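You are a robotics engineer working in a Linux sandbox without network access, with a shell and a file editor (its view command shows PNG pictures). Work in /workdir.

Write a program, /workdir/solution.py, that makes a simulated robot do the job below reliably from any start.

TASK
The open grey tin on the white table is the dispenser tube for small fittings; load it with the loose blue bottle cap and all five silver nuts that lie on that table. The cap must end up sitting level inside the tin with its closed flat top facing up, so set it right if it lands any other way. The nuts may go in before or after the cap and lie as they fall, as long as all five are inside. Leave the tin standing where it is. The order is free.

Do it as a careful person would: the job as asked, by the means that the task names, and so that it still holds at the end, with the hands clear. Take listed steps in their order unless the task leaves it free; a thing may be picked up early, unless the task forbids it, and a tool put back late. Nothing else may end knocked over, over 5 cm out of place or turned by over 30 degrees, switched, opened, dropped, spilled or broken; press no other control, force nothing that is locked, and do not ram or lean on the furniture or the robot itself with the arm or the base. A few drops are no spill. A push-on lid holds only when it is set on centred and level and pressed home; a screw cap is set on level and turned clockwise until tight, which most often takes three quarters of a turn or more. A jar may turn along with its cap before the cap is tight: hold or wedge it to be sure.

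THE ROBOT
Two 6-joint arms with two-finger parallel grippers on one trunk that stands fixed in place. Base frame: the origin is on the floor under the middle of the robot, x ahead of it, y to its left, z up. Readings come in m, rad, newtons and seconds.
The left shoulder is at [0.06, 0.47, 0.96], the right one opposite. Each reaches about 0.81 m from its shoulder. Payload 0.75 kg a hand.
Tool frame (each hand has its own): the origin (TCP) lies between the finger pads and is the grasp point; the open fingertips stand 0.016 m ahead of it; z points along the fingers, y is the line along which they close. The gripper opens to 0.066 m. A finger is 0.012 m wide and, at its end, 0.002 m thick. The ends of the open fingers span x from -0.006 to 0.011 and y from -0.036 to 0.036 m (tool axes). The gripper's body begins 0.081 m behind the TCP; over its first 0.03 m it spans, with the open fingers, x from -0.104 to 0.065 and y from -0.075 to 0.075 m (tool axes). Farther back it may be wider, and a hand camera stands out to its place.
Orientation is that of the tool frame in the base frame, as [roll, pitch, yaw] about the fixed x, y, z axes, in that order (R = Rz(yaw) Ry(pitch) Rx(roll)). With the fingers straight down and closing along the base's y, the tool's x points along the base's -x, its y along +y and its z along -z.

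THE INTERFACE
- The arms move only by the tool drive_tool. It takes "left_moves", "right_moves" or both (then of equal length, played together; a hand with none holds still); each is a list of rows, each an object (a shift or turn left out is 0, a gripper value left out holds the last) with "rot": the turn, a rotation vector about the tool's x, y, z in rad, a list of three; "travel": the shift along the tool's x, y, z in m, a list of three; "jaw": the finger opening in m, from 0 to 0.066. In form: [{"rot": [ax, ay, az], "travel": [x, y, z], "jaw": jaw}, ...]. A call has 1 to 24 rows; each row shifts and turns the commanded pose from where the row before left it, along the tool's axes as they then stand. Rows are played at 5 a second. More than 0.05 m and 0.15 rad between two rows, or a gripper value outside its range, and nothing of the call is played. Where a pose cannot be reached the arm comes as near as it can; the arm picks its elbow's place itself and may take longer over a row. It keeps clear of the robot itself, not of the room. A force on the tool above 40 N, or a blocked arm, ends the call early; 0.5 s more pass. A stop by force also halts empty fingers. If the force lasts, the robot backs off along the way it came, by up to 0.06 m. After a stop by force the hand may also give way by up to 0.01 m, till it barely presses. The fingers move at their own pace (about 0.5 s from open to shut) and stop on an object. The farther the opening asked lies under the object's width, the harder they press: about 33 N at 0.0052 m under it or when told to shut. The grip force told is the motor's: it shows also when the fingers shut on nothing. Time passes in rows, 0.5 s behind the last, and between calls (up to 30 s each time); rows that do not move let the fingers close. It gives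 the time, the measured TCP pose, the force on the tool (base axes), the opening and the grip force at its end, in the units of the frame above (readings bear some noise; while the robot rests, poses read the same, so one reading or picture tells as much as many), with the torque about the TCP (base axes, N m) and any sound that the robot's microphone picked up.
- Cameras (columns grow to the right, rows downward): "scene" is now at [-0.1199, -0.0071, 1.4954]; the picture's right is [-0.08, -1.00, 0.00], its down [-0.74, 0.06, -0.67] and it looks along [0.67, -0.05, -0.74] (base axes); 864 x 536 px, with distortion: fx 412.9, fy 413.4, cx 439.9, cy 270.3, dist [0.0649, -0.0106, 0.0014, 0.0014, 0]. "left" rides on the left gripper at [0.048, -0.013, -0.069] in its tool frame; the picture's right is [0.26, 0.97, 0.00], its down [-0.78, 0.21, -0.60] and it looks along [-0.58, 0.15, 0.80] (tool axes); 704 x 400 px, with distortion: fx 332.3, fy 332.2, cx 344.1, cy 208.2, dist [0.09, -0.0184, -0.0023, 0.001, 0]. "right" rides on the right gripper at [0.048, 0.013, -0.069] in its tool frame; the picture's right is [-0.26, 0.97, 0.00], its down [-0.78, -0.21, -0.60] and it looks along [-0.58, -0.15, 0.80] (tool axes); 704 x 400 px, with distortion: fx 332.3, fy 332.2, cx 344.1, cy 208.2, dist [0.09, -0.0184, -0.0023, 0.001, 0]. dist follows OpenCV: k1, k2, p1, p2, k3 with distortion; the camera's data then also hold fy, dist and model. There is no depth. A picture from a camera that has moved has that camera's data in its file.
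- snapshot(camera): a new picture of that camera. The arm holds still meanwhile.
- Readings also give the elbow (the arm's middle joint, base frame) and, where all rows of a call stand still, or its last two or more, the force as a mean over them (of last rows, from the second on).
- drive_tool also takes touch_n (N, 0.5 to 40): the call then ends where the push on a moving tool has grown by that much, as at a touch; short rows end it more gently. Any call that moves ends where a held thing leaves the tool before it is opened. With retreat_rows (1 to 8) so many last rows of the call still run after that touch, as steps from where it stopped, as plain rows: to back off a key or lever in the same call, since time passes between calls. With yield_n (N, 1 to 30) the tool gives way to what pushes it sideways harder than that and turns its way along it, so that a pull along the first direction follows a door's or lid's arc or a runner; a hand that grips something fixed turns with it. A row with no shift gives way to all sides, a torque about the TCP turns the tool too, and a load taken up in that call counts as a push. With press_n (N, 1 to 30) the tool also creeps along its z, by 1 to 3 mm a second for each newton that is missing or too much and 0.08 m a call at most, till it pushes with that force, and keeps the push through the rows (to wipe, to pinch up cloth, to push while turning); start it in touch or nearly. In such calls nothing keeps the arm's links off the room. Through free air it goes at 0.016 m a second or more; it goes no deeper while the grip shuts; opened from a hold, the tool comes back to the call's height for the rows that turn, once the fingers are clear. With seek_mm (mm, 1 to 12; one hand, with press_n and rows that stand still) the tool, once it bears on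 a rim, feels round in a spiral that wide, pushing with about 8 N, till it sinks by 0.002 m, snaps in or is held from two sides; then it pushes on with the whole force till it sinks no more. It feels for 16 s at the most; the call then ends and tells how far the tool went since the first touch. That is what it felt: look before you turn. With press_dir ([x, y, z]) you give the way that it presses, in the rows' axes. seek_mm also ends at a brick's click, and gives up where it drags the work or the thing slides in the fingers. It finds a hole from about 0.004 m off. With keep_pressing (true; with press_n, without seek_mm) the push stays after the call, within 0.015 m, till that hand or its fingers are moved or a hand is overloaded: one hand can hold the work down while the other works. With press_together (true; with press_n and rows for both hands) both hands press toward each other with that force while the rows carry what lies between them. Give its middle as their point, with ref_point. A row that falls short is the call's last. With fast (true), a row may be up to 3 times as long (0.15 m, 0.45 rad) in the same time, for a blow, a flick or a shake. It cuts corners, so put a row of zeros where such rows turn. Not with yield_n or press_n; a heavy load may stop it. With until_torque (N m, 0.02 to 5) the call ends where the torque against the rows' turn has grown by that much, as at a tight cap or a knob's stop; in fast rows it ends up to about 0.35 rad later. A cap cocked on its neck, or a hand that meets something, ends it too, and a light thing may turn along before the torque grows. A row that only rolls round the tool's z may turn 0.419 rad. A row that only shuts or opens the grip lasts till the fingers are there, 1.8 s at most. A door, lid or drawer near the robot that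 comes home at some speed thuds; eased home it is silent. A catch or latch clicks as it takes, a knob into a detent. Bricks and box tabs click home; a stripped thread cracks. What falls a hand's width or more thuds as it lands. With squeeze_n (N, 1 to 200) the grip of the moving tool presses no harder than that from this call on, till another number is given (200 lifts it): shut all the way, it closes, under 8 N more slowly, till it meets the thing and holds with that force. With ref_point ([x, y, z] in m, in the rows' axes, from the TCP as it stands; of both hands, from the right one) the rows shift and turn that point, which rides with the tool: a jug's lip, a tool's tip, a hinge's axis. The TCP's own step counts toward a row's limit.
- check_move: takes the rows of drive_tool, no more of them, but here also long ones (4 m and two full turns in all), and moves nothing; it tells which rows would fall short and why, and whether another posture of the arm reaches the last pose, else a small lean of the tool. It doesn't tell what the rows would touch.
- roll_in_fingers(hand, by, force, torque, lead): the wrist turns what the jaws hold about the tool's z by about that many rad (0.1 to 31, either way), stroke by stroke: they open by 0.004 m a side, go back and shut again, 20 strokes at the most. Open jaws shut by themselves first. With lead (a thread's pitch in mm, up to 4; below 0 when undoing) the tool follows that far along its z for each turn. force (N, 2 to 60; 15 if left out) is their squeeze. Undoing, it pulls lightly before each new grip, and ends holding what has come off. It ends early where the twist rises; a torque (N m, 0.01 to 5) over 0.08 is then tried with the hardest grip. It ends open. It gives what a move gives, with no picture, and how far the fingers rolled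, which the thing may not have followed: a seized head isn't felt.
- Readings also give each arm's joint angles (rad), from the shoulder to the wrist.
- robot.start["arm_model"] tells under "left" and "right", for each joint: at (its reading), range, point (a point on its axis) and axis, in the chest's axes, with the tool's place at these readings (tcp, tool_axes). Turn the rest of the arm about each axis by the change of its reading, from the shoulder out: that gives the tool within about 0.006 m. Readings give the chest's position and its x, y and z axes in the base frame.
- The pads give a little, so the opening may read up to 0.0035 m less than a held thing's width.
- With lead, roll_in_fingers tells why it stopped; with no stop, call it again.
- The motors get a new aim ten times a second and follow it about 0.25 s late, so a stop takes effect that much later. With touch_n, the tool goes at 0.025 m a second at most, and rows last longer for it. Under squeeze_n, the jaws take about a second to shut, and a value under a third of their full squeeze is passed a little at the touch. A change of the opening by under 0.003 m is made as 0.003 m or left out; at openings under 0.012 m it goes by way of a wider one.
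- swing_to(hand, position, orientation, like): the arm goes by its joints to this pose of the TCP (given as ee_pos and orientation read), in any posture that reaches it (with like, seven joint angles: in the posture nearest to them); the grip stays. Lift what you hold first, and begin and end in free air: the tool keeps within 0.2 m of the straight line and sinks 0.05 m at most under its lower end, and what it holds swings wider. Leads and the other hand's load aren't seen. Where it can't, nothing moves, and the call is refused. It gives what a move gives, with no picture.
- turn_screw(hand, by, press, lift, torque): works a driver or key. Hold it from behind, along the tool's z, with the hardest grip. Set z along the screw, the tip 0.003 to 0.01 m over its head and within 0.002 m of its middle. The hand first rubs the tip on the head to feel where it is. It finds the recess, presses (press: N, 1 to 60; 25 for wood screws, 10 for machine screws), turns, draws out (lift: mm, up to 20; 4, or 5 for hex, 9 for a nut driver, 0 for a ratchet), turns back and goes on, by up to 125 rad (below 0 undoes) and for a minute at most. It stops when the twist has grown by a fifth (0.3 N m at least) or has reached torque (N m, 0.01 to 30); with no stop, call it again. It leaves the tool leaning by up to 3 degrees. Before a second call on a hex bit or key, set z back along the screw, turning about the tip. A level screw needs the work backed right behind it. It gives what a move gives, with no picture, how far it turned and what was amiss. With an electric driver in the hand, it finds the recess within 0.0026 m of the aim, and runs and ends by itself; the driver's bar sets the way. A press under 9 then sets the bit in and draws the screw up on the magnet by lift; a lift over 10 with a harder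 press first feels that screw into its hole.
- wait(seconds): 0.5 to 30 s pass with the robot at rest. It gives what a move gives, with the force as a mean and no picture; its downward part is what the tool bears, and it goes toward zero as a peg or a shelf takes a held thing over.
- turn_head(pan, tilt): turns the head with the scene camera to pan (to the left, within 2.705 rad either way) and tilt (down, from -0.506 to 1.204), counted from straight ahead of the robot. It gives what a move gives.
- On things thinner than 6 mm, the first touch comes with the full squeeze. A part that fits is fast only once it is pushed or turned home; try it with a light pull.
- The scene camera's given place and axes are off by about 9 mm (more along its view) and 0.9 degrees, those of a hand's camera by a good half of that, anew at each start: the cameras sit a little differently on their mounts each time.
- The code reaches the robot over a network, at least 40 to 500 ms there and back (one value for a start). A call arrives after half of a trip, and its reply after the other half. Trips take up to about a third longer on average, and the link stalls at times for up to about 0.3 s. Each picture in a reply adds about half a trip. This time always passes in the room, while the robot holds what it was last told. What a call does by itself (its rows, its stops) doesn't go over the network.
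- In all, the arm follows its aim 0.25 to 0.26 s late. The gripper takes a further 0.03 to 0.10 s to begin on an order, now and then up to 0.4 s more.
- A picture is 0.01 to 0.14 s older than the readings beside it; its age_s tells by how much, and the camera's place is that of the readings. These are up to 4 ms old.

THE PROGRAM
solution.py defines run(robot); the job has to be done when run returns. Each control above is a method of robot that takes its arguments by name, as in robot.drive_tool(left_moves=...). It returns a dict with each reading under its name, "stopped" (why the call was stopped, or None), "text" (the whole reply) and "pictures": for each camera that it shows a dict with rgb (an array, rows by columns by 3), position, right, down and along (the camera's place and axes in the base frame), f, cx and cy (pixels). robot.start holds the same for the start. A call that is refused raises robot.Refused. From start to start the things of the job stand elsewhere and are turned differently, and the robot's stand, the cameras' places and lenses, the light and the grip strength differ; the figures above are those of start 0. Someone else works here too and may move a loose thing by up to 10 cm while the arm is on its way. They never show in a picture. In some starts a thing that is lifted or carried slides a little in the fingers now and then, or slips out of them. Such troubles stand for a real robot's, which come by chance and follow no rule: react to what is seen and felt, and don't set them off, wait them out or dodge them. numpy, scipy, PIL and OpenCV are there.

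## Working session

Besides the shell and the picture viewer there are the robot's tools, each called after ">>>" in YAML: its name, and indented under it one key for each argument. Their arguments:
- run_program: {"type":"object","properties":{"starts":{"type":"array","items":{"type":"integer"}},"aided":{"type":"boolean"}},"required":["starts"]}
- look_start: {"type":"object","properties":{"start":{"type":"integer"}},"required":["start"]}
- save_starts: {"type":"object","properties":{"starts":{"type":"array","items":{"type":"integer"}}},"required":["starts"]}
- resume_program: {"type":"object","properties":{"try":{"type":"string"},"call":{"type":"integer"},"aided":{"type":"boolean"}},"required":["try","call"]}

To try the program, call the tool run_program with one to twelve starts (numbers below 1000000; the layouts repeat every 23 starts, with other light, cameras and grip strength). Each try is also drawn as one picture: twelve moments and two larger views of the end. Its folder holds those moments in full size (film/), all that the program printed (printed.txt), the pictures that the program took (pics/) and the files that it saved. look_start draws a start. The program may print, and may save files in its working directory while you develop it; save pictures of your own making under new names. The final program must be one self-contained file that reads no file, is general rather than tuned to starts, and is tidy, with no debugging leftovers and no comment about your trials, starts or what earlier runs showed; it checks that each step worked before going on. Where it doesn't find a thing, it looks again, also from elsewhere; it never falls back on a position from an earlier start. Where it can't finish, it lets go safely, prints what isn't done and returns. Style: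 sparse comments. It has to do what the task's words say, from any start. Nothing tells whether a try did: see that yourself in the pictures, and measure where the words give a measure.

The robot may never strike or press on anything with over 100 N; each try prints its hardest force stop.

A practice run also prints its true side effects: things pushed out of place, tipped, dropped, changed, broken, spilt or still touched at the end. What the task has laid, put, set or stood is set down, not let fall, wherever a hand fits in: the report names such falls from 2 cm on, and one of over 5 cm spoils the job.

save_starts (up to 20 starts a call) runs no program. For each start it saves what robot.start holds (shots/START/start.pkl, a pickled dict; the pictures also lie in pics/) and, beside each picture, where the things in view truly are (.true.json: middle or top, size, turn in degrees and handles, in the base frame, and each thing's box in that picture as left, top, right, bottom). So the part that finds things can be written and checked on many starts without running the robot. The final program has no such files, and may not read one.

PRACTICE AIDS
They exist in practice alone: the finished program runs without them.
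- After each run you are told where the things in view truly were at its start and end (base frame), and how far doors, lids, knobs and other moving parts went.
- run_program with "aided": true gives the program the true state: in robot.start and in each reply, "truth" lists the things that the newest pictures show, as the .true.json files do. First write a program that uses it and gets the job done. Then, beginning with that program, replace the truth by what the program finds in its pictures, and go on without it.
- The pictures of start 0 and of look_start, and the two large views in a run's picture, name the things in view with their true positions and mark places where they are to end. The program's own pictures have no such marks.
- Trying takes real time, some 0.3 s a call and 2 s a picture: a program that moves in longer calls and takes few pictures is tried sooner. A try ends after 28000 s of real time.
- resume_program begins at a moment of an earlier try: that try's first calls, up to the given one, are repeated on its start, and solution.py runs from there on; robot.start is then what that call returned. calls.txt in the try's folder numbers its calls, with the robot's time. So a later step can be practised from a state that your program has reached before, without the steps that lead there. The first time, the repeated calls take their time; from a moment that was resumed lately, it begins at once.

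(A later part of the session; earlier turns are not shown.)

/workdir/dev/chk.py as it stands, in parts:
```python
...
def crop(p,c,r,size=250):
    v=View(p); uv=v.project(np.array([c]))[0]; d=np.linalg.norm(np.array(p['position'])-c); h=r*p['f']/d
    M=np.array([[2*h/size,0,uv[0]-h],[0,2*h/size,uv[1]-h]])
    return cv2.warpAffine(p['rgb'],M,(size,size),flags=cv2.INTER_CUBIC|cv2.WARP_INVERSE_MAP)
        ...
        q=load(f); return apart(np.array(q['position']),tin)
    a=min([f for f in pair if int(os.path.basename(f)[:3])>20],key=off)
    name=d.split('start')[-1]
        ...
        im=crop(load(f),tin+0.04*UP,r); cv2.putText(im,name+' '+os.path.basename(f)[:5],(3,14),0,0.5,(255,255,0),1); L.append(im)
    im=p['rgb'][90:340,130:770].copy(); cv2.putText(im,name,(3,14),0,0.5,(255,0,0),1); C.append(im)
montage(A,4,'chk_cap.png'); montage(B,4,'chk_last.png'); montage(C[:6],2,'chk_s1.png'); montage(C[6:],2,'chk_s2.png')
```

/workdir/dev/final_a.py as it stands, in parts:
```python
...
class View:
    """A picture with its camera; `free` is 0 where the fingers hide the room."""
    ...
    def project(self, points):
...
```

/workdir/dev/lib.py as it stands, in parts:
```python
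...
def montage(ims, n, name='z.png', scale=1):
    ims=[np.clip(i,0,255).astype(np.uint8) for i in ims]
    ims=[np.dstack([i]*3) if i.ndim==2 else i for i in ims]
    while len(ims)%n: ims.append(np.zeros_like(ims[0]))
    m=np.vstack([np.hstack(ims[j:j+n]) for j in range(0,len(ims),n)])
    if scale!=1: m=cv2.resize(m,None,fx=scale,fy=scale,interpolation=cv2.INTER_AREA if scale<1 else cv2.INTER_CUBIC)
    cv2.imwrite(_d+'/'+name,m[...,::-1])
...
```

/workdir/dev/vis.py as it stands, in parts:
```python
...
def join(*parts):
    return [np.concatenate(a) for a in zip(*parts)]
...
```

View /workdir/dev/chk_s3.png

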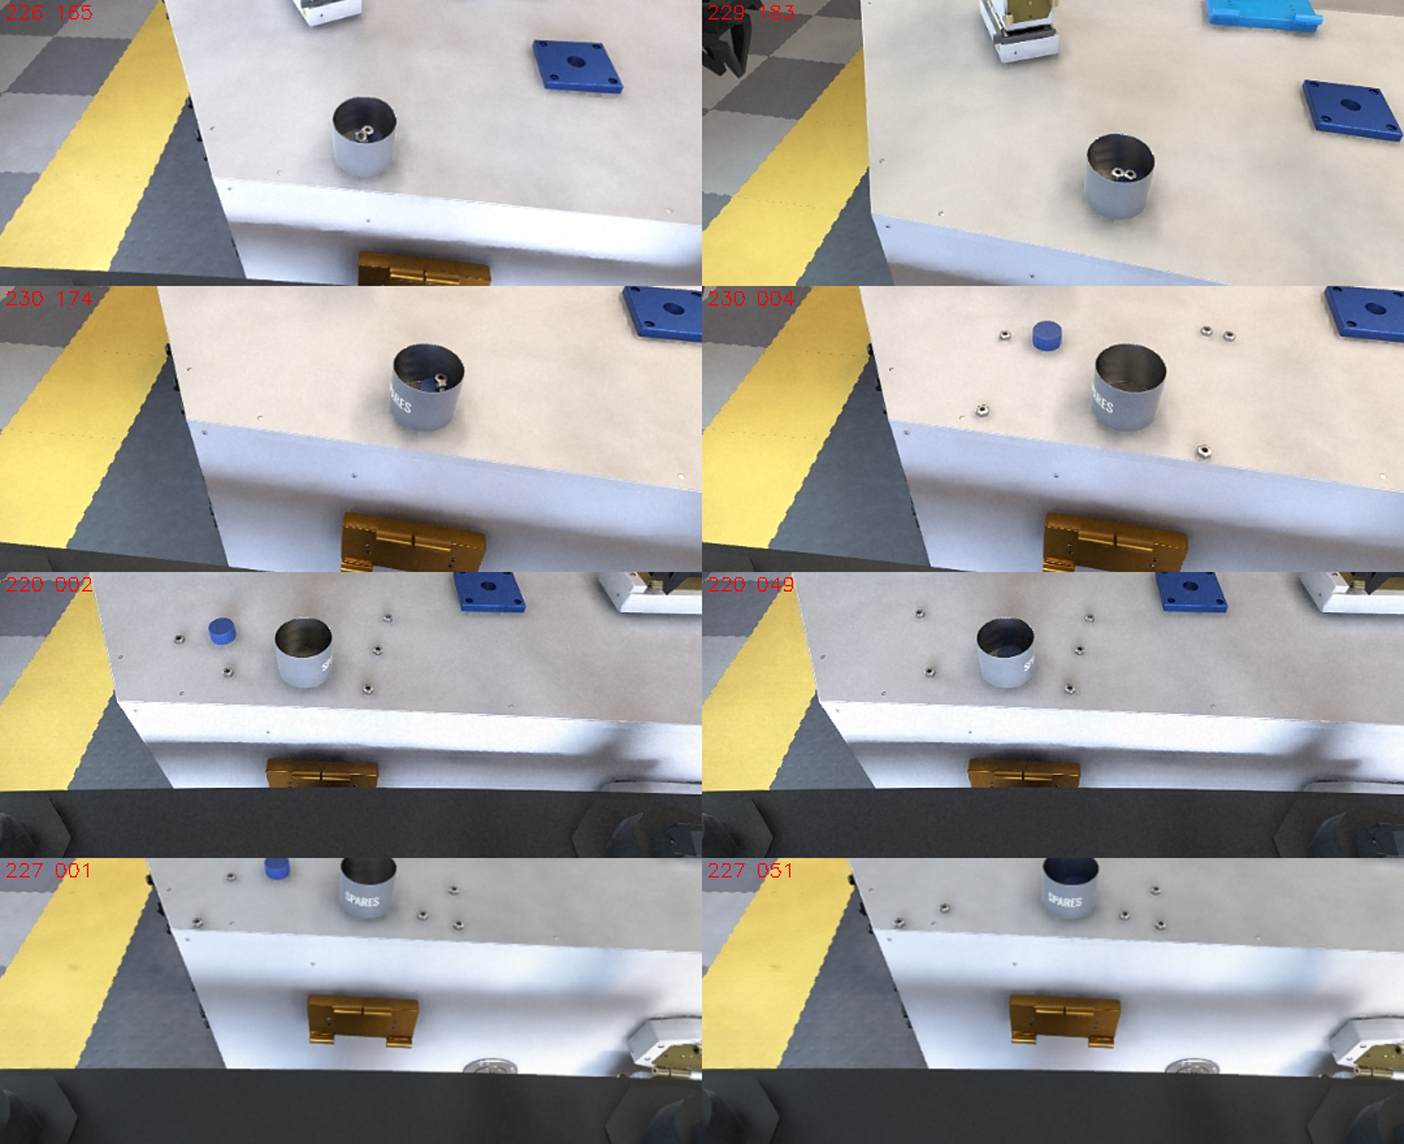

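>>> run_program:
  starts: [231,232,233,234,235,236,237,238,239,240,241,242]

```text
start 231: the program ran to its end; ended at 168 s after 133 calls; force stops 0; side effects: none; picture: runs/019_start231/film.png
truly, at the start (base frame, m): cap middle [0.44, 0.106, 0.933], turned -90.0 degrees; nut middle [0.318, 0.112, 0.924], turned -13.0 degrees; spares tin middle [0.378, -0.012, 0.96], turned 163.0 degrees; nut middle [0.554, -0.137, 0.924], turned -70.0 degrees; nut middle [0.423, -0.225, 0.924], turned 161.0 degrees; nut middle [0.348, 0.191, 0.924], turned 46.0 degrees; nut middle [0.416, -0.28, 0.924], turned 4.0 degrees; square adapter plate middle [0.573, -0.431, 0.929], turned -92.0 degrees
truly, at the end (base frame, m): cap middle [0.385, -0.021, 0.937], turned -104.0 degrees; tin top [0.378, -0.012, 0.924], turned 163.0 degrees; nut middle [0.409, -0.002, 0.933], turned -98.0 degrees; spares tin middle [0.378, -0.012, 0.96], turned 163.0 degrees; nut middle [0.381, -0.016, 0.954], turned -67.0 degrees; nut middle [0.363, -0.042, 0.932], turned -17.0 degrees; square adapter plate middle [0.573, -0.431, 0.929], turned -92.0 degrees
truly, parts that move: corner dock lock pin slides from 0 (shut) to 26 (open) mm: 0 at the start, 0 to 0 on the way, 0 at the end; corner dock contact block slides from 0 (shut) to 3 (open) mm: 2 at the start, 2 to 2 on the way, 2 at the end
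The cap sits top up in the tin, and all the nuts are in.

start 232: the program ran to its end; ended at 247 s after 147 calls; force stops 0; side effects: none; picture: runs/019_start232/film.png
truly, at the start (base frame, m): cap middle [0.54, 0.136, 0.933], turned -90.0 degrees; nut middle [0.41, -0.01, 0.924], turned -101.0 degrees; spares tin middle [0.416, 0.072, 0.96], turned -88.0 degrees; nut middle [0.579, -0.159, 0.924], turned -81.0 degrees; nut middle [0.524, -0.219, 0.924], turned 43.0 degrees; nut middle [0.48, 0.315, 0.924], turned -143.0 degrees; nut middle [0.46, -0.315, 0.924], turned -88.0 degrees
truly, at the end (base frame, m): cap middle [0.417, 0.059, 0.937], turned -96.0 degrees; tin top [0.415, 0.072, 0.924], turned -88.0 degrees; nut middle [0.446, 0.076, 0.932], turned -154.0 degrees; spares tin middle [0.415, 0.072, 0.96], turned -88.0 degrees; nut middle [0.424, 0.093, 0.932], turned 96.0 degrees; nut middle [0.438, 0.093, 0.928], turned 29.0 degrees; nut middle [0.409, 0.066, 0.954], turned -108.0 degrees; nut middle [0.409, 0.095, 0.928], turned 90.0 degrees; front dock contact block middle [0.66, -0.591, 0.984], slid to -0.0 (shut 0.0, open 0.003)
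truly, parts that move: front dock contact block slides from 0 (shut) to 3 (open) mm: -0 at the start, -0 to -0 on the way, -0 at the end; front dock lock pin slides from 0 (shut) to 26 (open) mm: 0 at the start, 0 to 0 on the way, 0 at the end; corner dock lock pin slides from 0 (shut) to 26 (open) mm: 0 at the start, 0 to 0 on the way, 0 at the end; corner dock contact block slides from 0 (shut) to 3 (open) mm: 2 at the start, 2 to 2 on the way, 2 at the end
The cap sits top up in the tin, and all the nuts are in.

start 233: the program ran to its end; ended at 164 s after 128 calls; force stops 0; side effects: none; picture: runs/019_start233/film.png
truly, at the start (base frame, m): cap middle [0.49, 0.166, 0.933], turned -90.0 degrees; nut middle [0.431, 0.116, 0.924], turned -160.0 degrees; spares tin middle [0.382, 0.015, 0.96], turned -10.0 degrees; nut middle [0.541, -0.076, 0.924], turned 85.0 degrees; nut middle [0.417, -0.117, 0.924], turned 93.0 degrees; nut middle [0.398, 0.193, 0.924], turned -113.0 degrees; nut middle [0.514, -0.202, 0.924], turned -134.0 degrees; square adapter plate middle [0.623, -0.371, 0.929], turned -92.0 degrees; front dock contact block middle [0.61, -0.74, 0.984], slid to -0.0 (shut 0.0, open 0.003)
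truly, at the end (base frame, m): cap middle [0.39, 0.005, 0.937], turned -109.0 degrees; tin top [0.382, 0.015, 0.924], turned -10.0 degrees; nut middle [0.395, 0.005, 0.954], turned -174.0 degrees; spares tin middle [0.382, 0.015, 0.96], turned -10.0 degrees; nut middle [0.393, 0.037, 0.928], turned 118.0 degrees; nut middle [0.416, 0.024, 0.934], turned -143.0 degrees; nut middle [0.377, 0.015, 0.954], turned -114.0 degrees; square adapter plate middle [0.623, -0.371, 0.929], turned -92.0 degrees
truly, parts that move: front dock contact block slides from 0 (shut) to 3 (open) mm: -0 at the start, -0 to -0 on the way, -0 at the end; corner dock lock pin slides from 0 (shut) to 26 (open) mm: 0 at the start, 0 to 0 on the way, 0 at the end; corner dock contact block slides from 0 (shut) to 3 (open) mm: 2 at the start, 2 to 2 on the way, 2 at the end
The cap sits top up in the tin, and all the nuts are in.

start 234: the program ran to its end; ended at 192 s after 141 calls; force stops 0; side effects: none; picture: runs/019_start234/film.png
truly, at the start (base frame, m): cap middle [0.49, 0.035, 0.933], turned -90.0 degrees; tin top [0.359, -0.109, 0.924], turned 3.0 degrees; nut middle [0.372, 0.122, 0.924], turned -137.0 degrees; spares tin middle [0.359, -0.109, 0.96], turned 3.0 degrees; nut middle [0.529, -0.19, 0.924], turned 128.0 degrees; nut middle [0.401, -0.241, 0.924], turned -138.0 degrees; nut middle [0.341, -0.012, 0.924], turned 36.0 degrees; nut middle [0.563, -0.336, 0.924], turned -153.0 degrees
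truly, at the end (base frame, m): cap middle [0.371, -0.093, 0.937], turned -88.0 degrees; nut middle [0.343, -0.137, 0.932], turned -81.0 degrees; spares tin middle [0.359, -0.109, 0.96], turned 3.0 degrees; nut middle [0.361, -0.101, 0.954], turned -132.0 degrees; nut middle [0.371, -0.141, 0.932], turned 151.0 degrees; square adapter plate middle [0.623, -0.502, 0.929], turned -92.0 degrees
truly, parts that move: front dock contact block slides from 0 (shut) to 3 (open) mm: -0 at the start, -0 to -0 on the way, -0 at the end; corner dock lock pin slides from 0 (shut) to 26 (open) mm: 0 at the start, 0 to 0 on the way, 0 at the end; corner dock contact block slides from 0 (shut) to 3 (open) mm: 2 at the start, 2 to 2 on the way, 2 at the end
The cap sits top up in the tin, and all the nuts are in.

start 235: the program ran to its end; ended at 237 s after 167 calls; force stops 0; side effects: none; picture: runs/019_start235/film.png
truly, at the start (base frame, m): cap middle [0.54, 0.154, 0.933], turned -90.0 degrees; nut middle [0.546, 0.202, 0.924], turned 44.0 degrees; spares tin middle [0.439, 0.038, 0.96], turned -78.0 degrees; nut middle [0.601, -0.133, 0.924], turned 90.0 degrees; nut middle [0.484, -0.051, 0.924], turned 95.0 degrees; nut middle [0.499, 0.201, 0.924], turned -6.0 degrees; nut middle [0.553, -0.211, 0.924], turned -54.0 degrees; square adapter plate middle [0.673, -0.383, 0.929], turned -92.0 degrees
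truly, at the end (base frame, m): cap middle [0.448, 0.024, 0.937], turned -100.0 degrees; tin top [0.439, 0.038, 0.924], turned -78.0 degrees; nut middle [0.439, 0.033, 0.954], turned -170.0 degrees; spares tin middle [0.439, 0.038, 0.96], turned -78.0 degrees; nut middle [0.428, 0.07, 0.928], turned -118.0 degrees; nut middle [0.456, 0.027, 0.954], turned -49.0 degrees; square adapter plate middle [0.673, -0.383, 0.929], turned -92.0 degrees
truly, parts that move: corner dock lock pin slides from 0 (shut) to 26 (open) mm: 0 at the start, 0 to 0 on the way, 0 at the end; corner dock contact block slides from 0 (shut) to 3 (open) mm: 2 at the start, 2 to 2 on the way, 2 at the end
The cap sits top up in the tin, and all the nuts are in.

start 236: the program ran to its end; ended at 268 s after 157 calls; force stops 0; side effects: none; picture: runs/019_start236/film.png
truly, at the start (base frame, m): cap middle [0.49, 0.104, 0.933], turned -90.0 degrees; nut middle [0.351, -0.033, 0.924], turned 3.0 degrees; spares tin middle [0.451, -0.012, 0.96], turned 21.0 degrees; nut middle [0.584, -0.114, 0.924], turned 33.0 degrees; nut middle [0.383, -0.177, 0.924], turned -91.0 degrees; nut middle [0.47, 0.219, 0.924], turned 83.0 degrees; nut middle [0.512, -0.263, 0.924], turned 111.0 degrees
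truly, at the end (base frame, m): cap middle [0.463, -0.027, 0.937], turned -100.0 degrees; nut middle [0.469, 0.004, 0.928], turned 45.0 degrees; spares tin middle [0.451, -0.012, 0.96], turned 21.0 degrees; nut middle [0.464, -0.007, 0.954], turned -72.0 degrees; nut middle [0.467, -0.037, 0.958], turned -158.0 degrees; square adapter plate middle [0.623, -0.433, 0.929], turned -92.0 degrees; front dock contact block middle [0.61, -0.64, 0.984], slid to -0.0 (shut 0.0, open 0.003); front dock lock pin middle [0.592, -0.73, 0.985], slid to 0.0 (shut 0.0, open 0.026)
truly, parts that move: front dock contact block slides from 0 (shut) to 3 (open) mm: -0 at the start, -0 to -0 on the way, -0 at the end; front dock lock pin slides from 0 (shut) to 26 (open) mm: 0 at the start, 0 to 0 on the way, 0 at the end; corner dock lock pin slides from 0 (shut) to 26 (open) mm: 0 at the start, 0 to 0 on the way, 0 at the end
The cap sits top up in the tin, and all the nuts are in.

start 237: the program ran to its end; ended at 268 s after 206 calls; force stops 0; side effects: none; picture: runs/019_start237/film.png
truly, at the start (base frame, m): cap middle [0.44, 0.039, 0.933], turned -90.0 degrees; tin top [0.358, -0.113, 0.924], turned -178.0 degrees; nut middle [0.381, 0.043, 0.924], turned -109.0 degrees; spares tin middle [0.358, -0.113, 0.96], turned -178.0 degrees; nut middle [0.442, -0.161, 0.924], turned -39.0 degrees; nut middle [0.33, -0.284, 0.924], turned -136.0 degrees; nut middle [0.389, -0.021, 0.924], turned 68.0 degrees; nut middle [0.501, -0.304, 0.924], turned 36.0 degrees
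truly, at the end (base frame, m): cap middle [0.371, -0.098, 0.937], turned -93.0 degrees; nut middle [0.38, -0.132, 0.928], turned 91.0 degrees; spares tin middle [0.358, -0.113, 0.96], turned -178.0 degrees; nut middle [0.36, -0.107, 0.954], turned 45.0 degrees; square adapter plate middle [0.573, -0.498, 0.929], turned -92.0 degrees; front dock contact block middle [0.56, -0.69, 0.984], slid to -0.0 (shut 0.0, open 0.003); front dock lock pin middle [0.542, -0.78, 0.985], slid to 0.0 (shut 0.0, open 0.026)
truly, parts that move: front dock contact block slides from 0 (shut) to 3 (open) mm: -0 at the start, -0 to -0 on the way, -0 at the end; front dock lock pin slides from 0 (shut) to 26 (open) mm: 0 at the start, 0 to 0 on the way, 0 at the end; corner dock lock pin slides from 0 (shut) to 26 (open) mm: 0 at the start, 0 to 0 on the way, 0 at the end; corner dock contact block slides from 0 (shut) to 3 (open) mm: 2 at the start, 2 to 2 on the way, 2 at the end
The cap sits top up in the tin, and all the nuts are in.

start 238: the program ran to its end; ended at 198 s after 159 calls; force stops 0; side effects: none; picture: runs/019_start238/film.png
truly, at the start (base frame, m): cap middle [0.49, 0.1, 0.933], turned -90.0 degrees; nut middle [0.446, 0.154, 0.924], turned 59.0 degrees; spares tin middle [0.443, -0.028, 0.96], turned -88.0 degrees; nut middle [0.362, -0.149, 0.924], turned -145.0 degrees; nut middle [0.337, -0.045, 0.924], turned 63.0 degrees; nut middle [0.387, 0.159, 0.924], turned -46.0 degrees; nut middle [0.37, -0.222, 0.924], turned 85.0 degrees
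truly, at the end (base frame, m): cap middle [0.455, -0.044, 0.937], turned -104.0 degrees; tin top [0.442, -0.029, 0.924], turned -89.0 degrees; nut middle [0.464, -0.048, 0.954], turned -133.0 degrees; spares tin middle [0.442, -0.029, 0.96], turned -89.0 degrees; nut middle [0.454, -0.027, 0.954], turned -129.0 degrees; nut middle [0.44, -0.012, 0.928], turned 173.0 degrees; nut middle [0.442, -0.041, 0.958], turned 59.0 degrees; square adapter plate middle [0.623, -0.437, 0.929], turned -92.0 degrees; front dock contact block middle [0.61, -0.69, 0.984], slid to -0.0 (shut 0.0, open 0.003)
truly, parts that move: front dock contact block slides from 0 (shut) to 3 (open) mm: -0 at the start, -0 to -0 on the way, -0 at the end; corner dock lock pin slides from 0 (shut) to 26 (open) mm: 0 at the start, 0 to 0 on the way, 0 at the end; corner dock contact block slides from 0 (shut) to 3 (open) mm: 2 at the start, 2 to 2 on the way, 2 at the end
Trouble: the nut is not where it lay.
The cap sits top up in the tin, and all the nuts are in.

start 239: the program ran to its end; ended at 199 s after 152 calls; force stops 0; side effects: none; picture: runs/019_start239/film.png
truly, at the start (base frame, m): cap middle [0.44, 0.121, 0.933], turned -90.0 degrees; nut middle [0.32, 0.094, 0.924], turned -152.0 degrees; spares tin middle [0.345, 0.001, 0.96], turned -132.0 degrees; nut middle [0.48, -0.171, 0.924], turned -3.0 degrees; nut middle [0.359, -0.116, 0.924], turned -113.0 degrees; nut middle [0.497, 0.164, 0.924], turned -117.0 degrees; nut middle [0.401, -0.261, 0.924], turned 77.0 degrees; square adapter plate middle [0.573, -0.417, 0.929], turned -92.0 degrees; front dock contact block middle [0.56, -0.79, 0.984], slid to -0.0 (shut 0.0, open 0.003)
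truly, at the end (base frame, m): cap middle [0.35, -0.01, 0.937], turned -107.0 degrees; tin top [0.345, 0.0, 0.924], turned -133.0 degrees; nut middle [0.358, -0.008, 0.954], turned -118.0 degrees; spares tin middle [0.345, 0.0, 0.96], turned -133.0 degrees; nut middle [0.34, -0.004, 0.958], turned 60.0 degrees; nut middle [0.353, 0.027, 0.932], turned -147.0 degrees; nut middle [0.345, -0.03, 0.954], turned 163.0 degrees; square adapter plate middle [0.573, -0.417, 0.929], turned -92.0 degrees
truly, parts that move: front dock contact block slides from 0 (shut) to 3 (open) mm: -0 at the start, -0 to -0 on the way, -0 at the end; corner dock lock pin slides from 0 (shut) to 26 (open) mm: 0 at the start, 0 to 0 on the way, 0 at the end; corner dock contact block slides from 0 (shut) to 3 (open) mm: 2 at the start, 2 to 2 on the way, 2 at the end
The cap sits top up in the tin, and all the nuts are in.

start 240: the program ran to its end; ended at 189 s after 144 calls; force stops 0; side effects: none; picture: runs/019_start240/film.png
truly, at the start (base frame, m): cap middle [0.44, 0.039, 0.933], turned -90.0 degrees; tin top [0.4, -0.128, 0.924], turned -40.0 degrees; nut middle [0.362, -0.018, 0.924], turned 100.0 degrees; spares tin middle [0.4, -0.128, 0.96], turned -40.0 degrees; nut middle [0.305, -0.16, 0.924], turned -11.0 degrees; nut middle [0.352, -0.235, 0.924], turned 152.0 degrees; nut middle [0.293, 0.0, 0.924], turned -172.0 degrees; nut middle [0.335, -0.282, 0.924], turned 112.0 degrees
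truly, at the end (base frame, m): cap middle [0.41, -0.116, 0.937], turned -97.0 degrees; nut middle [0.396, -0.115, 0.958], turned 44.0 degrees; spares tin middle [0.4, -0.128, 0.96], turned -40.0 degrees; nut middle [0.409, -0.129, 0.954], turned 107.0 degrees; square adapter plate middle [0.573, -0.498, 0.929], turned -92.0 degrees; front dock contact block middle [0.56, -0.74, 0.984], slid to -0.0 (shut 0.0, open 0.003)
truly, parts that move: front dock contact block slides from 0 (shut) to 3 (open) mm: -0 at the start, -0 to -0 on the way, -0 at the end; corner dock lock pin slides from 0 (shut) to 26 (open) mm: 0 at the start, 0 to 0 on the way, 0 at the end; corner dock contact block slides from 0 (shut) to 3 (open) mm: 2 at the start, 2 to 2 on the way, 2 at the end
The cap sits top up in the tin, and all the nuts are in.

start 241: the program ran to its end; ended at 212 s after 163 calls; force stops 0; side effects: none; picture: runs/019_start241/film.png
truly, at the start (base frame, m): cap middle [0.44, 0.204, 0.933], turned -90.0 degrees; tin top [0.408, 0.095, 0.924], turned -80.0 degrees; nut middle [0.308, 0.265, 0.924], turned -57.0 degrees; spares tin middle [0.408, 0.095, 0.96], turned -80.0 degrees; nut middle [0.458, -0.18, 0.924], turned 51.0 degrees; nut middle [0.425, -0.101, 0.924], turned -103.0 degrees; nut middle [0.374, 0.334, 0.924], turned -7.0 degrees; nut middle [0.366, -0.156, 0.924], turned -71.0 degrees; square adapter plate middle [0.573, -0.333, 0.929], turned -92.0 degrees; front dock contact block middle [0.56, -0.69, 0.984], slid to -0.0 (shut 0.0, open 0.003); front dock lock pin middle [0.542, -0.78, 0.985], slid to 0.0 (shut 0.0, open 0.026)
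truly, at the end (base frame, m): cap middle [0.395, 0.078, 0.937], turned -54.0 degrees; tin top [0.403, 0.093, 0.924], turned -75.0 degrees; nut middle [0.395, 0.088, 0.954], turned 16.0 degrees; spares tin middle [0.403, 0.093, 0.96], turned -75.0 degrees; nut middle [0.43, 0.114, 0.928], turned -24.0 degrees; nut middle [0.407, 0.128, 0.928], turned 148.0 degrees; nut middle [0.414, 0.111, 0.934], turned -139.0 degrees; nut middle [0.401, 0.109, 0.928], turned 111.0 degrees; square adapter plate middle [0.573, -0.333, 0.929], turned -92.0 degrees; front dock contact block middle [0.56, -0.69, 0.984], slid to -0.0 (shut 0.0, open 0.003)
truly, parts that move: front dock contact block slides from 0 (shut) to 3 (open) mm: -0 at the start, -0 to -0 on the way, -0 at the end; front dock lock pin slides from 0 (shut) to 26 (open) mm: 0 at the start, 0 to 0 on the way, 0 at the end; corner dock lock pin slides from 0 (shut) to 26 (open) mm: 0 at the start, 0 to 0 on the way, 0 at the end; corner dock contact block slides from 0 (shut) to 3 (open) mm: 2 at the start, 2 to 2 on the way, 2 at the end
The cap sits top up in the tin, and all the nuts are in.

start 242: the program ran to its end; ended at 182 s after 136 calls; force stops 0; side effects: none; picture: runs/019_start242/film.png
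truly, at the start (base frame, m): cap middle [0.44, 0.096, 0.933], turned -90.0 degrees; nut middle [0.381, 0.093, 0.924], turned 176.0 degrees; spares tin middle [0.399, -0.03, 0.96], turned 173.0 degrees; nut middle [0.474, -0.281, 0.924], turned -39.0 degrees; nut middle [0.353, -0.131, 0.924], turned 90.0 degrees; nut middle [0.312, 0.274, 0.924], turned 33.0 degrees; nut middle [0.347, -0.313, 0.924], turned 77.0 degrees
truly, at the end (base frame, m): cap middle [0.409, -0.049, 0.937], turned -103.0 degrees; nut middle [0.415, -0.044, 0.954], turned 174.0 degrees; spares tin middle [0.399, -0.031, 0.96], turned 173.0 degrees; nut middle [0.399, -0.048, 0.954], turned 0.0 degrees; square adapter plate middle [0.573, -0.441, 0.929], turned -92.0 degrees; front dock contact block middle [0.56, -0.69, 0.984], slid to -0.0 (shut 0.0, open 0.003); front dock lock pin middle [0.542, -0.78, 0.985], slid to 0.0 (shut 0.0, open 0.026)
truly, parts that move: front dock contact block slides from 0 (shut) to 3 (open) mm: -0 at the start, -0 to -0 on the way, -0 at the end; front dock lock pin slides from 0 (shut) to 26 (open) mm: 0 at the start, 0 to 0 on the way, 0 at the end; corner dock lock pin slides from 0 (shut) to 26 (open) mm: 0 at the start, 0 to 0 on the way, 0 at the end
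The cap sits top up in the tin, and all the nuts are in.
```

```bash
cd /workdir/dev; python - <<'EOF'
s=open('chk.py').read()
s=s.replace("im=p['rgb'][90:340,130:770].copy();","v=View(p); u=v.project(np.array([tin]))[0].astype(int); big=np.pad(p['rgb'],((300,300),(400,400),(0,0))); im=big[u[1]+300-160:u[1]+300+90,u[0]+400-300:u[0]+400+340].copy();")
s=s.replace("a=min([f for f in pair if int(os.path.basename(f)[:3])>20],key=off)","a=min([f for f in pair if int(os.path.basename(f)[:3])>20],key=off); print(d[-3:],' '.join(os.path.basename(f)[:5] for f in fs))")
open('chk.py','w').write(s)
EOF
python chk.py 019
```

```text
231 000_l 000_r 000_s 004_s 006_l 007_l 010_l 012_l 015_l 024_l 039_r 040_r 044_r 045_r 048_r 050_r 052_r 057_r 069_r 073_r 075_r 081_r 095_r 099_r 101_r 106_r 117_l 119_l 122_l 129_l 139_l 142_l 144_l 148_l 157_s
232 000_l 000_r 000_s 002_s 004_l 005_l 009_l 013_l 015_l 020_l 034_l 035_l 039_r 040_r 044_r 049_r 055_r 063_r 076_r 079_r 082_r 088_r 101_r 103_r 105_r 112_r 128_r 132_r 134_r 141_r 154_l 156_l 158_l 164_l 175_s
233 000_l 000_r 000_s 001_s 003_l 004_l 007_l 009_l 012_l 018_l 034_l 035_l 039_l 041_l 043_l 048_l 062_l 065_l 068_l 075_l 087_r 088_r 091_r 093_r 095_r 100_r 111_r 115_r 117_r 122_r 132_r 134_r 138_r 142_r 153_s
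234 000_l 000_r 000_s 002_s 004_r 005_r 009_r 014_r 017_r 024_r 041_r 042_r 047_l 048_l 051_l 054_l 059_l 065_l 076_l 079_l 084_l 091_l 104_r 106_r 109_r 113_r 123_r 125_r 127_r 133_r 143_r 145_r 148_r 155_r 166_s
235 000_l 000_r 000_s 002_s 004_l 005_l 008_l 011_l 015_l 020_l 035_l 036_l 039_l 042_l 048_l 055_l 066_l 070_l 077_l 080_l 087_l 099_r 100_r 104_r 108_r 111_r 119_r 136_r 139_r 147_r 154_r 169_r 172_r 174_r 182_r 196_s
236 000_l 000_r 000_s 004_s 006_l 008_l 012_l 017_l 023_l 037_l 054_r 056_r 060_r 061_r 065_l 069_l 072_l 079_l 090_r 093_r 095_r 101_r 111_r 115_r 119_r 126_r 138_r 143_r 145_r 152_r 168_r 170_r 173_r 179_r 189_s
237 000_l 000_r 000_s 002_s 004_r 005_r 009_r 014_r 018_r 027_r 044_r 045_r 050_l 051_l 054_l 057_l 061_l 067_l 083_l 087_l 095_l 102_l 115_r 118_r 121_r 129_r 138_r 140_r 143_r 151_r 163_r 166_l 170_r 172_s 174_l 177_r 179_r 182_r 185_s 187_r 189_r 192_s 194_l 198_r 200_r 203_r 206_s 208_r 210_r 212_r 214_r 217_r 219_r 222_r 228_r 236_s
238 000_l 000_r 000_s 002_s 004_l 005_l 008_l 010_l 014_l 022_l 038_r 039_r 043_r 044_r 048_l 051_l 053_l 062_l 079_l 082_l 085_s 087_r 090_r 092_r 099_r 110_r 114_r 119_r 125_r 136_r 140_r 142_r 148_r 160_l 162_l 164_l 173_l 185_s
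239 000_l 000_r 000_s 001_s 003_l 004_l 007_l 011_l 014_l 021_l 039_l 040_l 044_l 047_l 049_l 054_l 070_r 071_r 073_r 076_r 078_r 085_r 098_r 102_r 104_r 113_r 127_r 130_r 133_r 139_r 154_l 156_l 158_l 167_l 179_s
240 000_l 000_r 000_s 002_s 004_r 005_r 008_r 010_r 014_r 022_r 039_r 040_r 044_r 047_r 049_r 057_r 075_r 079_r 081_r 088_r 100_r 103_r 106_r 113_r 123_r 125_r 128_r 134_r 143_r 146_r 149_r 157_r 169_s
241 000_l 000_r 000_s 002_s 004_l 005_l 008_l 011_l 014_l 022_l 038_l 039_l 043_r 044_r 047_r 050_r 055_r 063_r 078_r 082_r 084_r 091_r 104_r 107_r 111_r 119_r 143_l 147_l 150_l 158_l 168_l 170_l 172_l 180_l 190_s
242 000_l 000_r 000_s 002_s 004_l 005_l 008_l 010_l 012_l 023_l 040_r 041_r 045_r 046_r 050_l 053_l 056_l 061_l 077_r 079_r 082_r 087_r 097_r 100_r 102_r 107_r 116_r 119_r 122_r 128_r 139_l 142_l 144_l 151_l 161_s
```

View /workdir/dev/chk_cap.png

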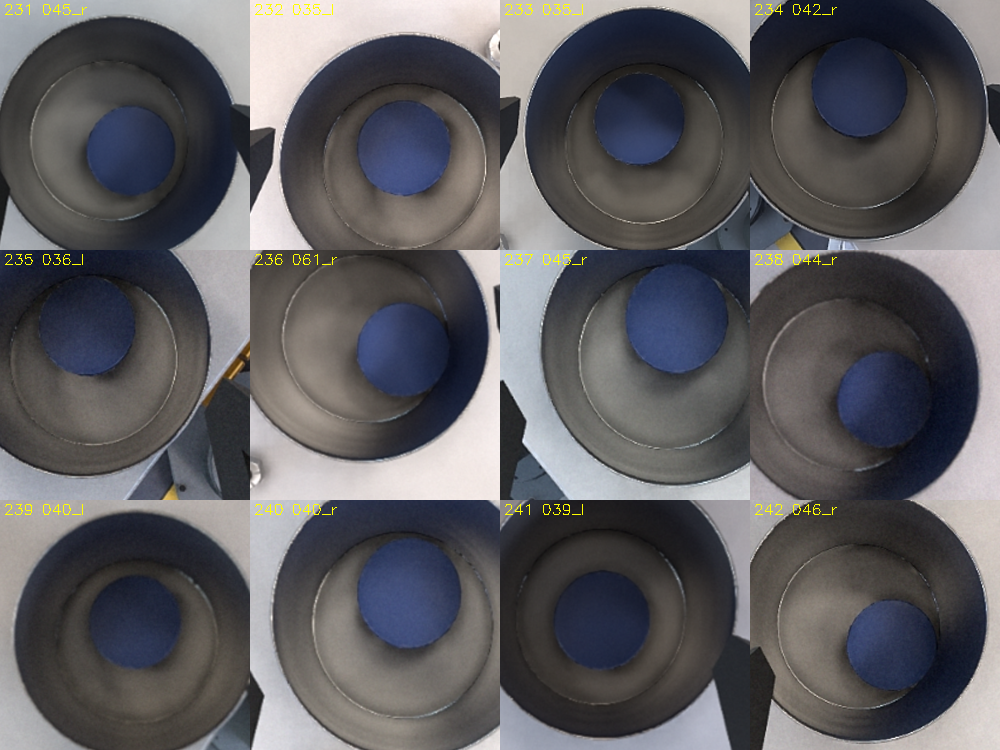

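View /workdir/dev/chk_last.png

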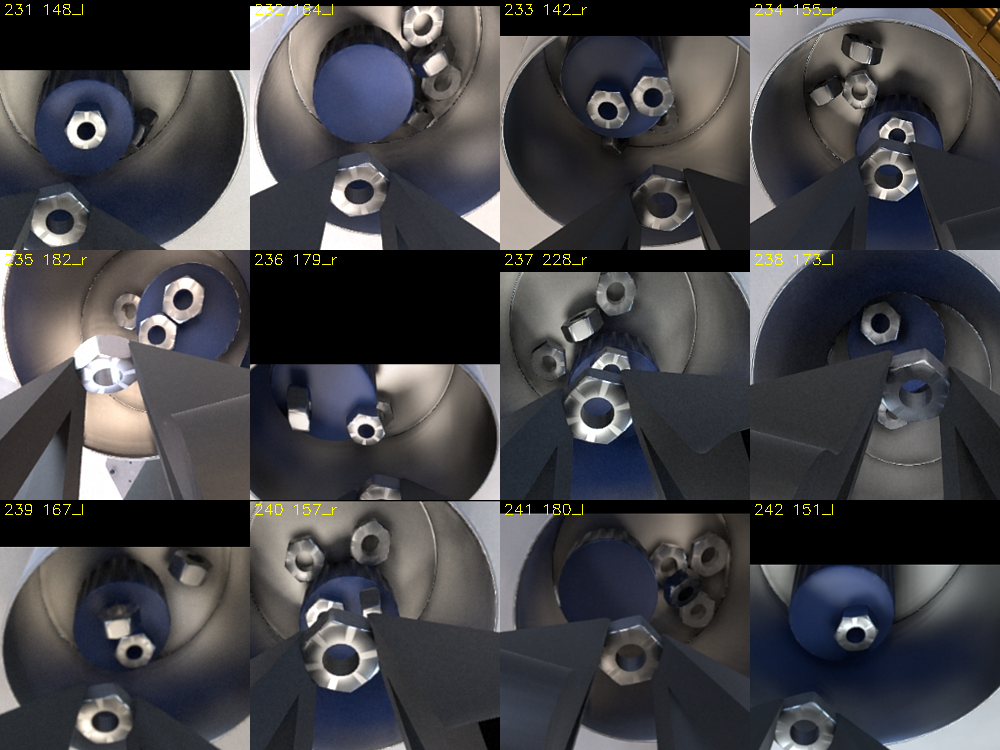

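View /workdir/dev/chk_s1.png

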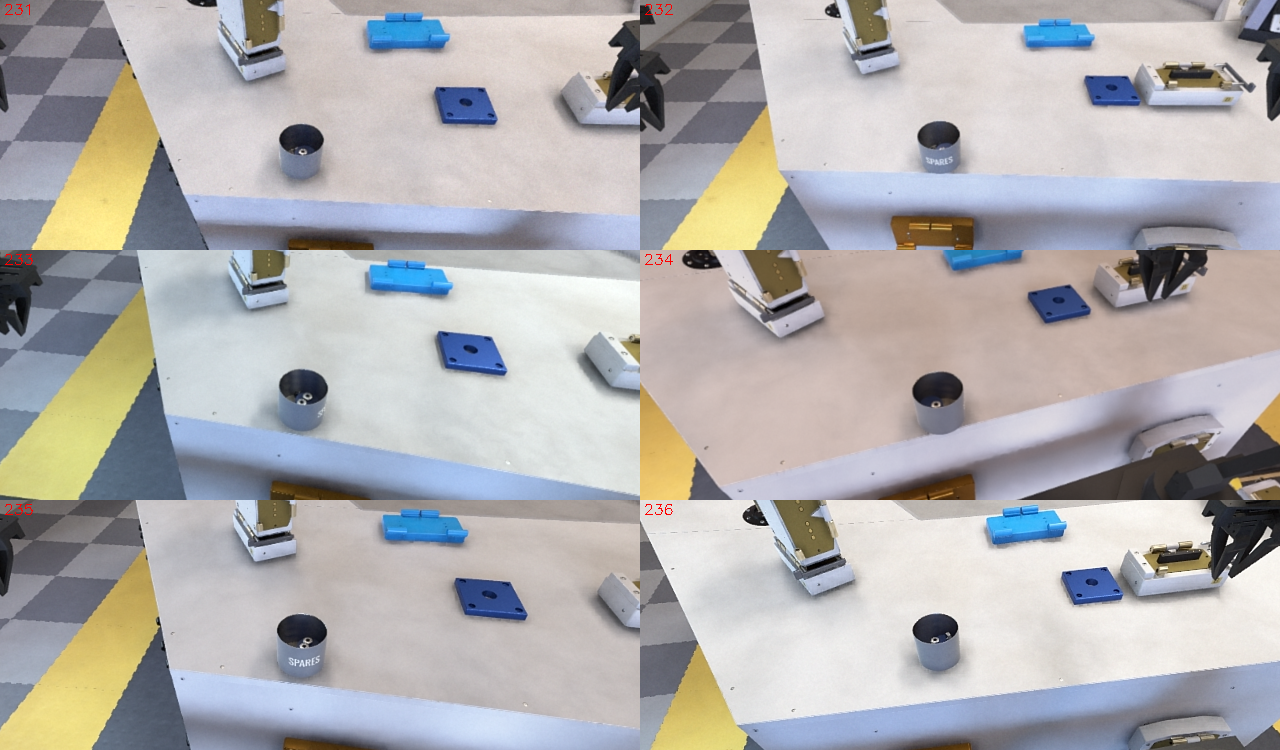

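View /workdir/dev/chk_s2.png

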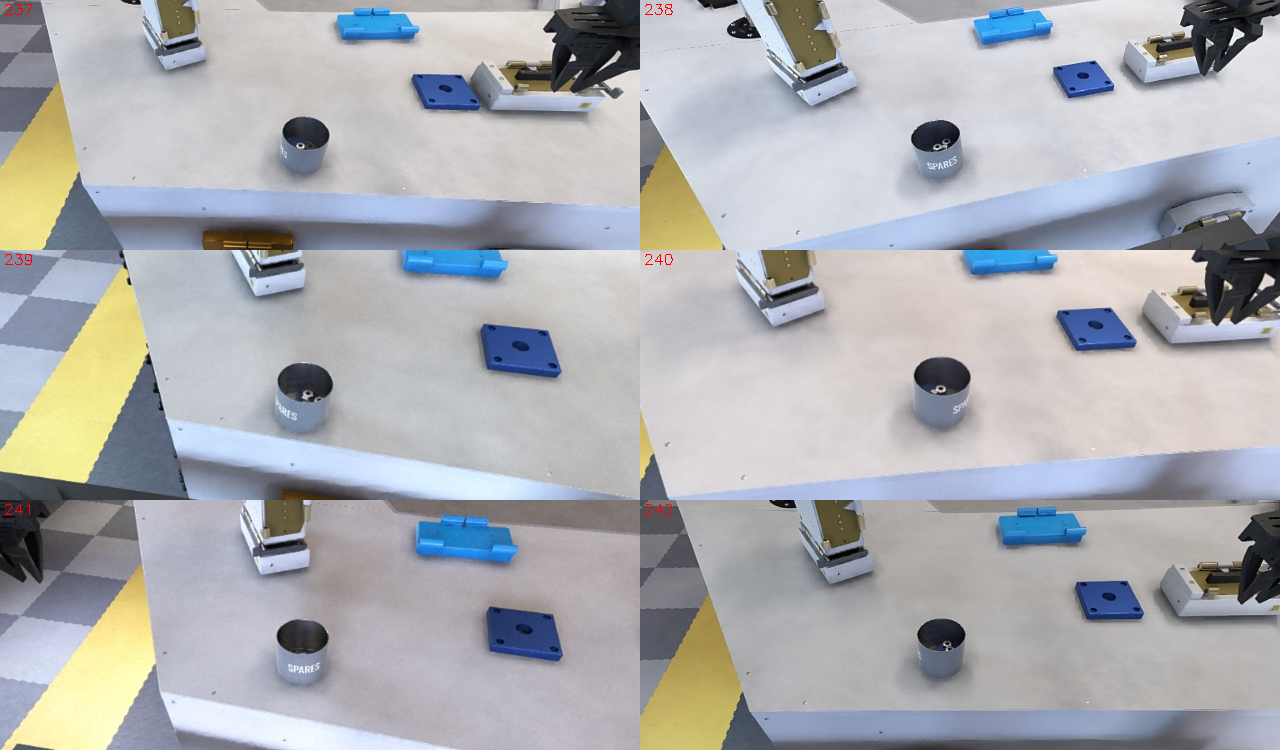

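```bash
cd /workdir/dev; python - <<'EOF'
from lib import *
from PIL import Image
def load(f):
    p=json.load(open(f[:-4]+'.json')); p['rgb']=np.array(Image.open(f).convert('RGB')); return p
L=[]
d='/workdir/runs/019_start241/pics/'
for n in ('039_left','063_right','091_right','119_right','158_left','180_left'):
    p=load(d+n+'.png'); im=p['rgb'].copy(); cv2.putText(im,n,(3,14),0,0.5,(255,255,0),1); L.append(im); print(n,p['position'],p['along'])
montage(L,2,'chk_241.png',0.9)
L=[]
d='/workdir/runs/019_start237/pics/'
for n in ('002_scene','172_scene'):
    im=load(d+n+'.png')['rgb'][80:340,150:854].copy(); L.append(im)
for n in ('214_right','217_right'):
    L.append(load(d+n+'.png')['rgb'][70:330].copy())
montage(L,2,'chk_237.png',0.9)
EOF
sed -n 88,125p ../runs/019_start241/calls.txt | tr '\n' ';'
```

```text
039_left [0.398, 0.0801, 1.1526] [0.0416, 0.2513, -0.9671]
063_right [0.4212, 0.0709, 1.105] [-0.215, 0.3051, -0.9277]
091_right [0.4153, 0.0728, 1.1024] [-0.2157, 0.3075, -0.9267]
119_right [0.4253, 0.0559, 1.1063] [-0.217, 0.3112, -0.9252]
158_left [0.3616, 0.1181, 1.0984] [0.5992, -0.2675, -0.7546]
180_left [0.3474, 0.1025, 1.097] [0.5922, -0.2662, -0.7606]
88 118.6 s drive_tool;89 119.4 s drive_tool;90 119.5 s snapshot;91 120.8 s drive_tool;92 121.6 s drive_tool;93 121.7 s snapshot;94 122.7 s drive_tool;95 123.7 s drive_tool;96 129.1 s drive_tool;97 130.9 s drive_tool;98 131.9 s drive_tool;99 132.7 s drive_tool;100 132.8 s snapshot;101 133.9 s drive_tool;102 134.8 s drive_tool;103 135.6 s drive_tool;104 136.4 s drive_tool;105 137.2 s drive_tool;106 138.0 s drive_tool;107 138.7 s drive_tool;108 139.5 s drive_tool;109 140.3 s drive_tool;110 141.3 s drive_tool;111 142.1 s drive_tool;112 143.1 s drive_tool;113 143.9 s drive_tool;114 144.7 s drive_tool;115 145.6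 s drive_tool;116 147.0 s drive_tool;117 149.0 s drive_tool;118 154.8 s drive_tool;119 157.5 s drive_tool;120 159.9 s drive_tool;121 160.0 s snapshot;122 165.3 s drive_tool;123 166.1 s drive_tool;124 166.2 s snapshot;125 167.4 s drive_tool;
```

View /workdir/dev/chk_241.png

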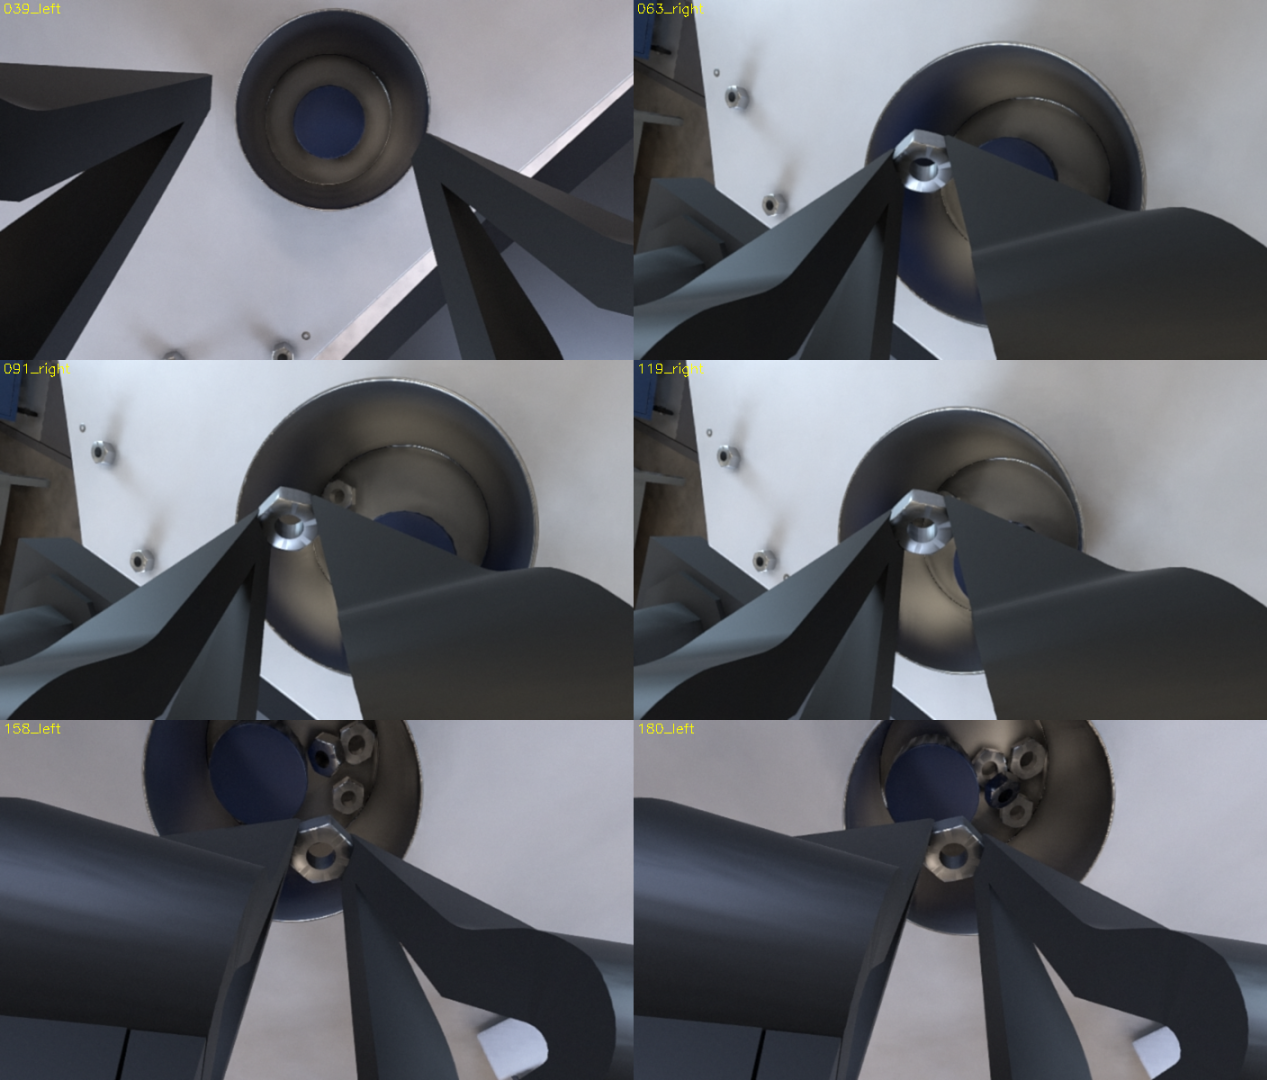

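View /workdir/dev/chk_237.png

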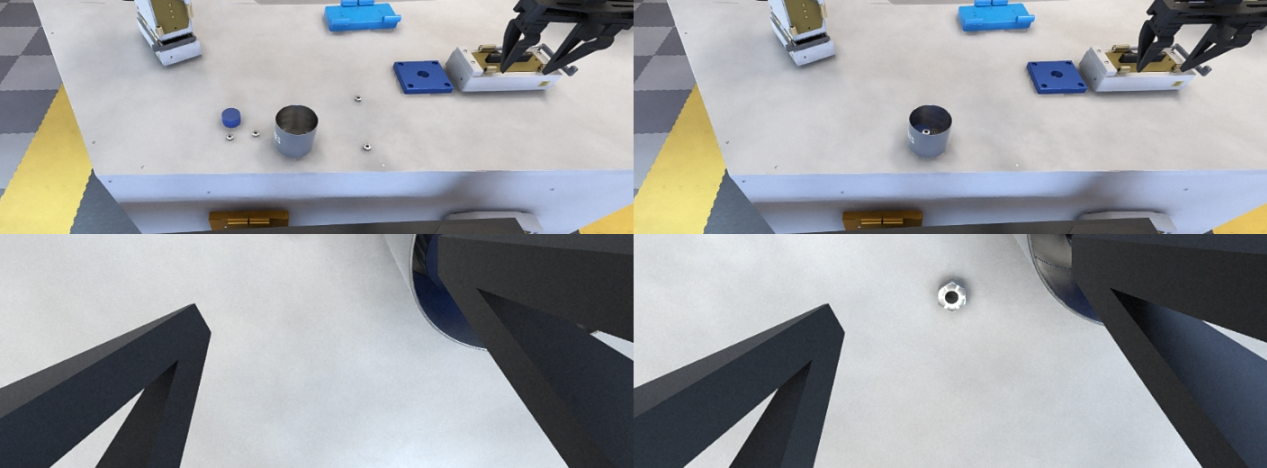

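```bash
cd /workdir; cmp solution.py runs/019_start242/solution.py && cmp solution.py runs/018_start219/solution.py && echo "same file in both batches"; sed -n 1,26p solution.py; echo ...; grep -n "#" solution.py | cut -c1-150; echo; grep -nE "open\(|truth|pickle|imwrite|imread|\.save|sleep|json" solution.py; python -m pyflakes solution.py 2>&1 | head; cd dev; python - <<'EOF'
from lib import *
from PIL import Image
im=lambda n:np.array(Image.open(f'/workdir/runs/019_start238/pics/{n}_scene.png').convert('RGB'))[110:330,200:700]
montage([im('002'),im('085')],2,'chk_238.png',1.3)
EOF
```

```text
same file in both batches
"""Loads the blue cap and the five nuts into the grey tin.

The head camera maps the table. The hand cameras, calibrated on their own
fingertips and on the tin, guide every grasp and every release.
"""
import copy
from dataclasses import dataclass, replace

import cv2
import numpy as np
from scipy.spatial.transform import Rotation

TABLE = 0.92
AREA = np.array([[0.22, -0.52], [0.78, 0.50]])
TIN_R, TIN_BORE, TIN_H, TIN_FLOOR = 0.048, 0.0465, 0.08, 0.004
CAP_R, CAP_H, CAP_WALL = 0.0235, 0.026, 0.004
NUT_FLATS, NUT_R, NUT_H, HOLE_R = 0.016, 0.0093, 0.008, 0.00425
NUTS = 5

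JAW_MAX = 0.066
HEAD_TILT = 0.82
TIP = np.array([0.0044, 0.0, 0.016])
UP = np.array([0.0, 0.0, 1.0])


class Trouble(Exception):
...
89:# ---------------------------------------------------------------- pictures
278:# ---------------------------------------------------------------- finding things
563:    # Unlike a ring mark on the table, the top face shows a stripe toward the middle of each flat.
594:    # Unlike a mark on the table, it has a shadow all round its foot.
600:# ---------------------------------------------------------------- the hand's shape
683:# ---------------------------------------------------------------- the arms
856:# ---------------------------------------------------------------- planning
938:            # A hand that leans far sees the mouth only with its camera on top.
1067:# ---------------------------------------------------------------- the job
1073:# Expected errors of the tin's x and y, of a camera's height, and of its lean about x and y.
1090:    # ------------------------------------------------------------ looking
1231:    # ------------------------------------------------------------ deciding
1278:    # ------------------------------------------------------------ handling
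1340:        # Each nut gets its own spot, so that they don't stack up under the fingers.
1384:    # ------------------------------------------------------------ the whole
python3.13: No module named pyflakes
```

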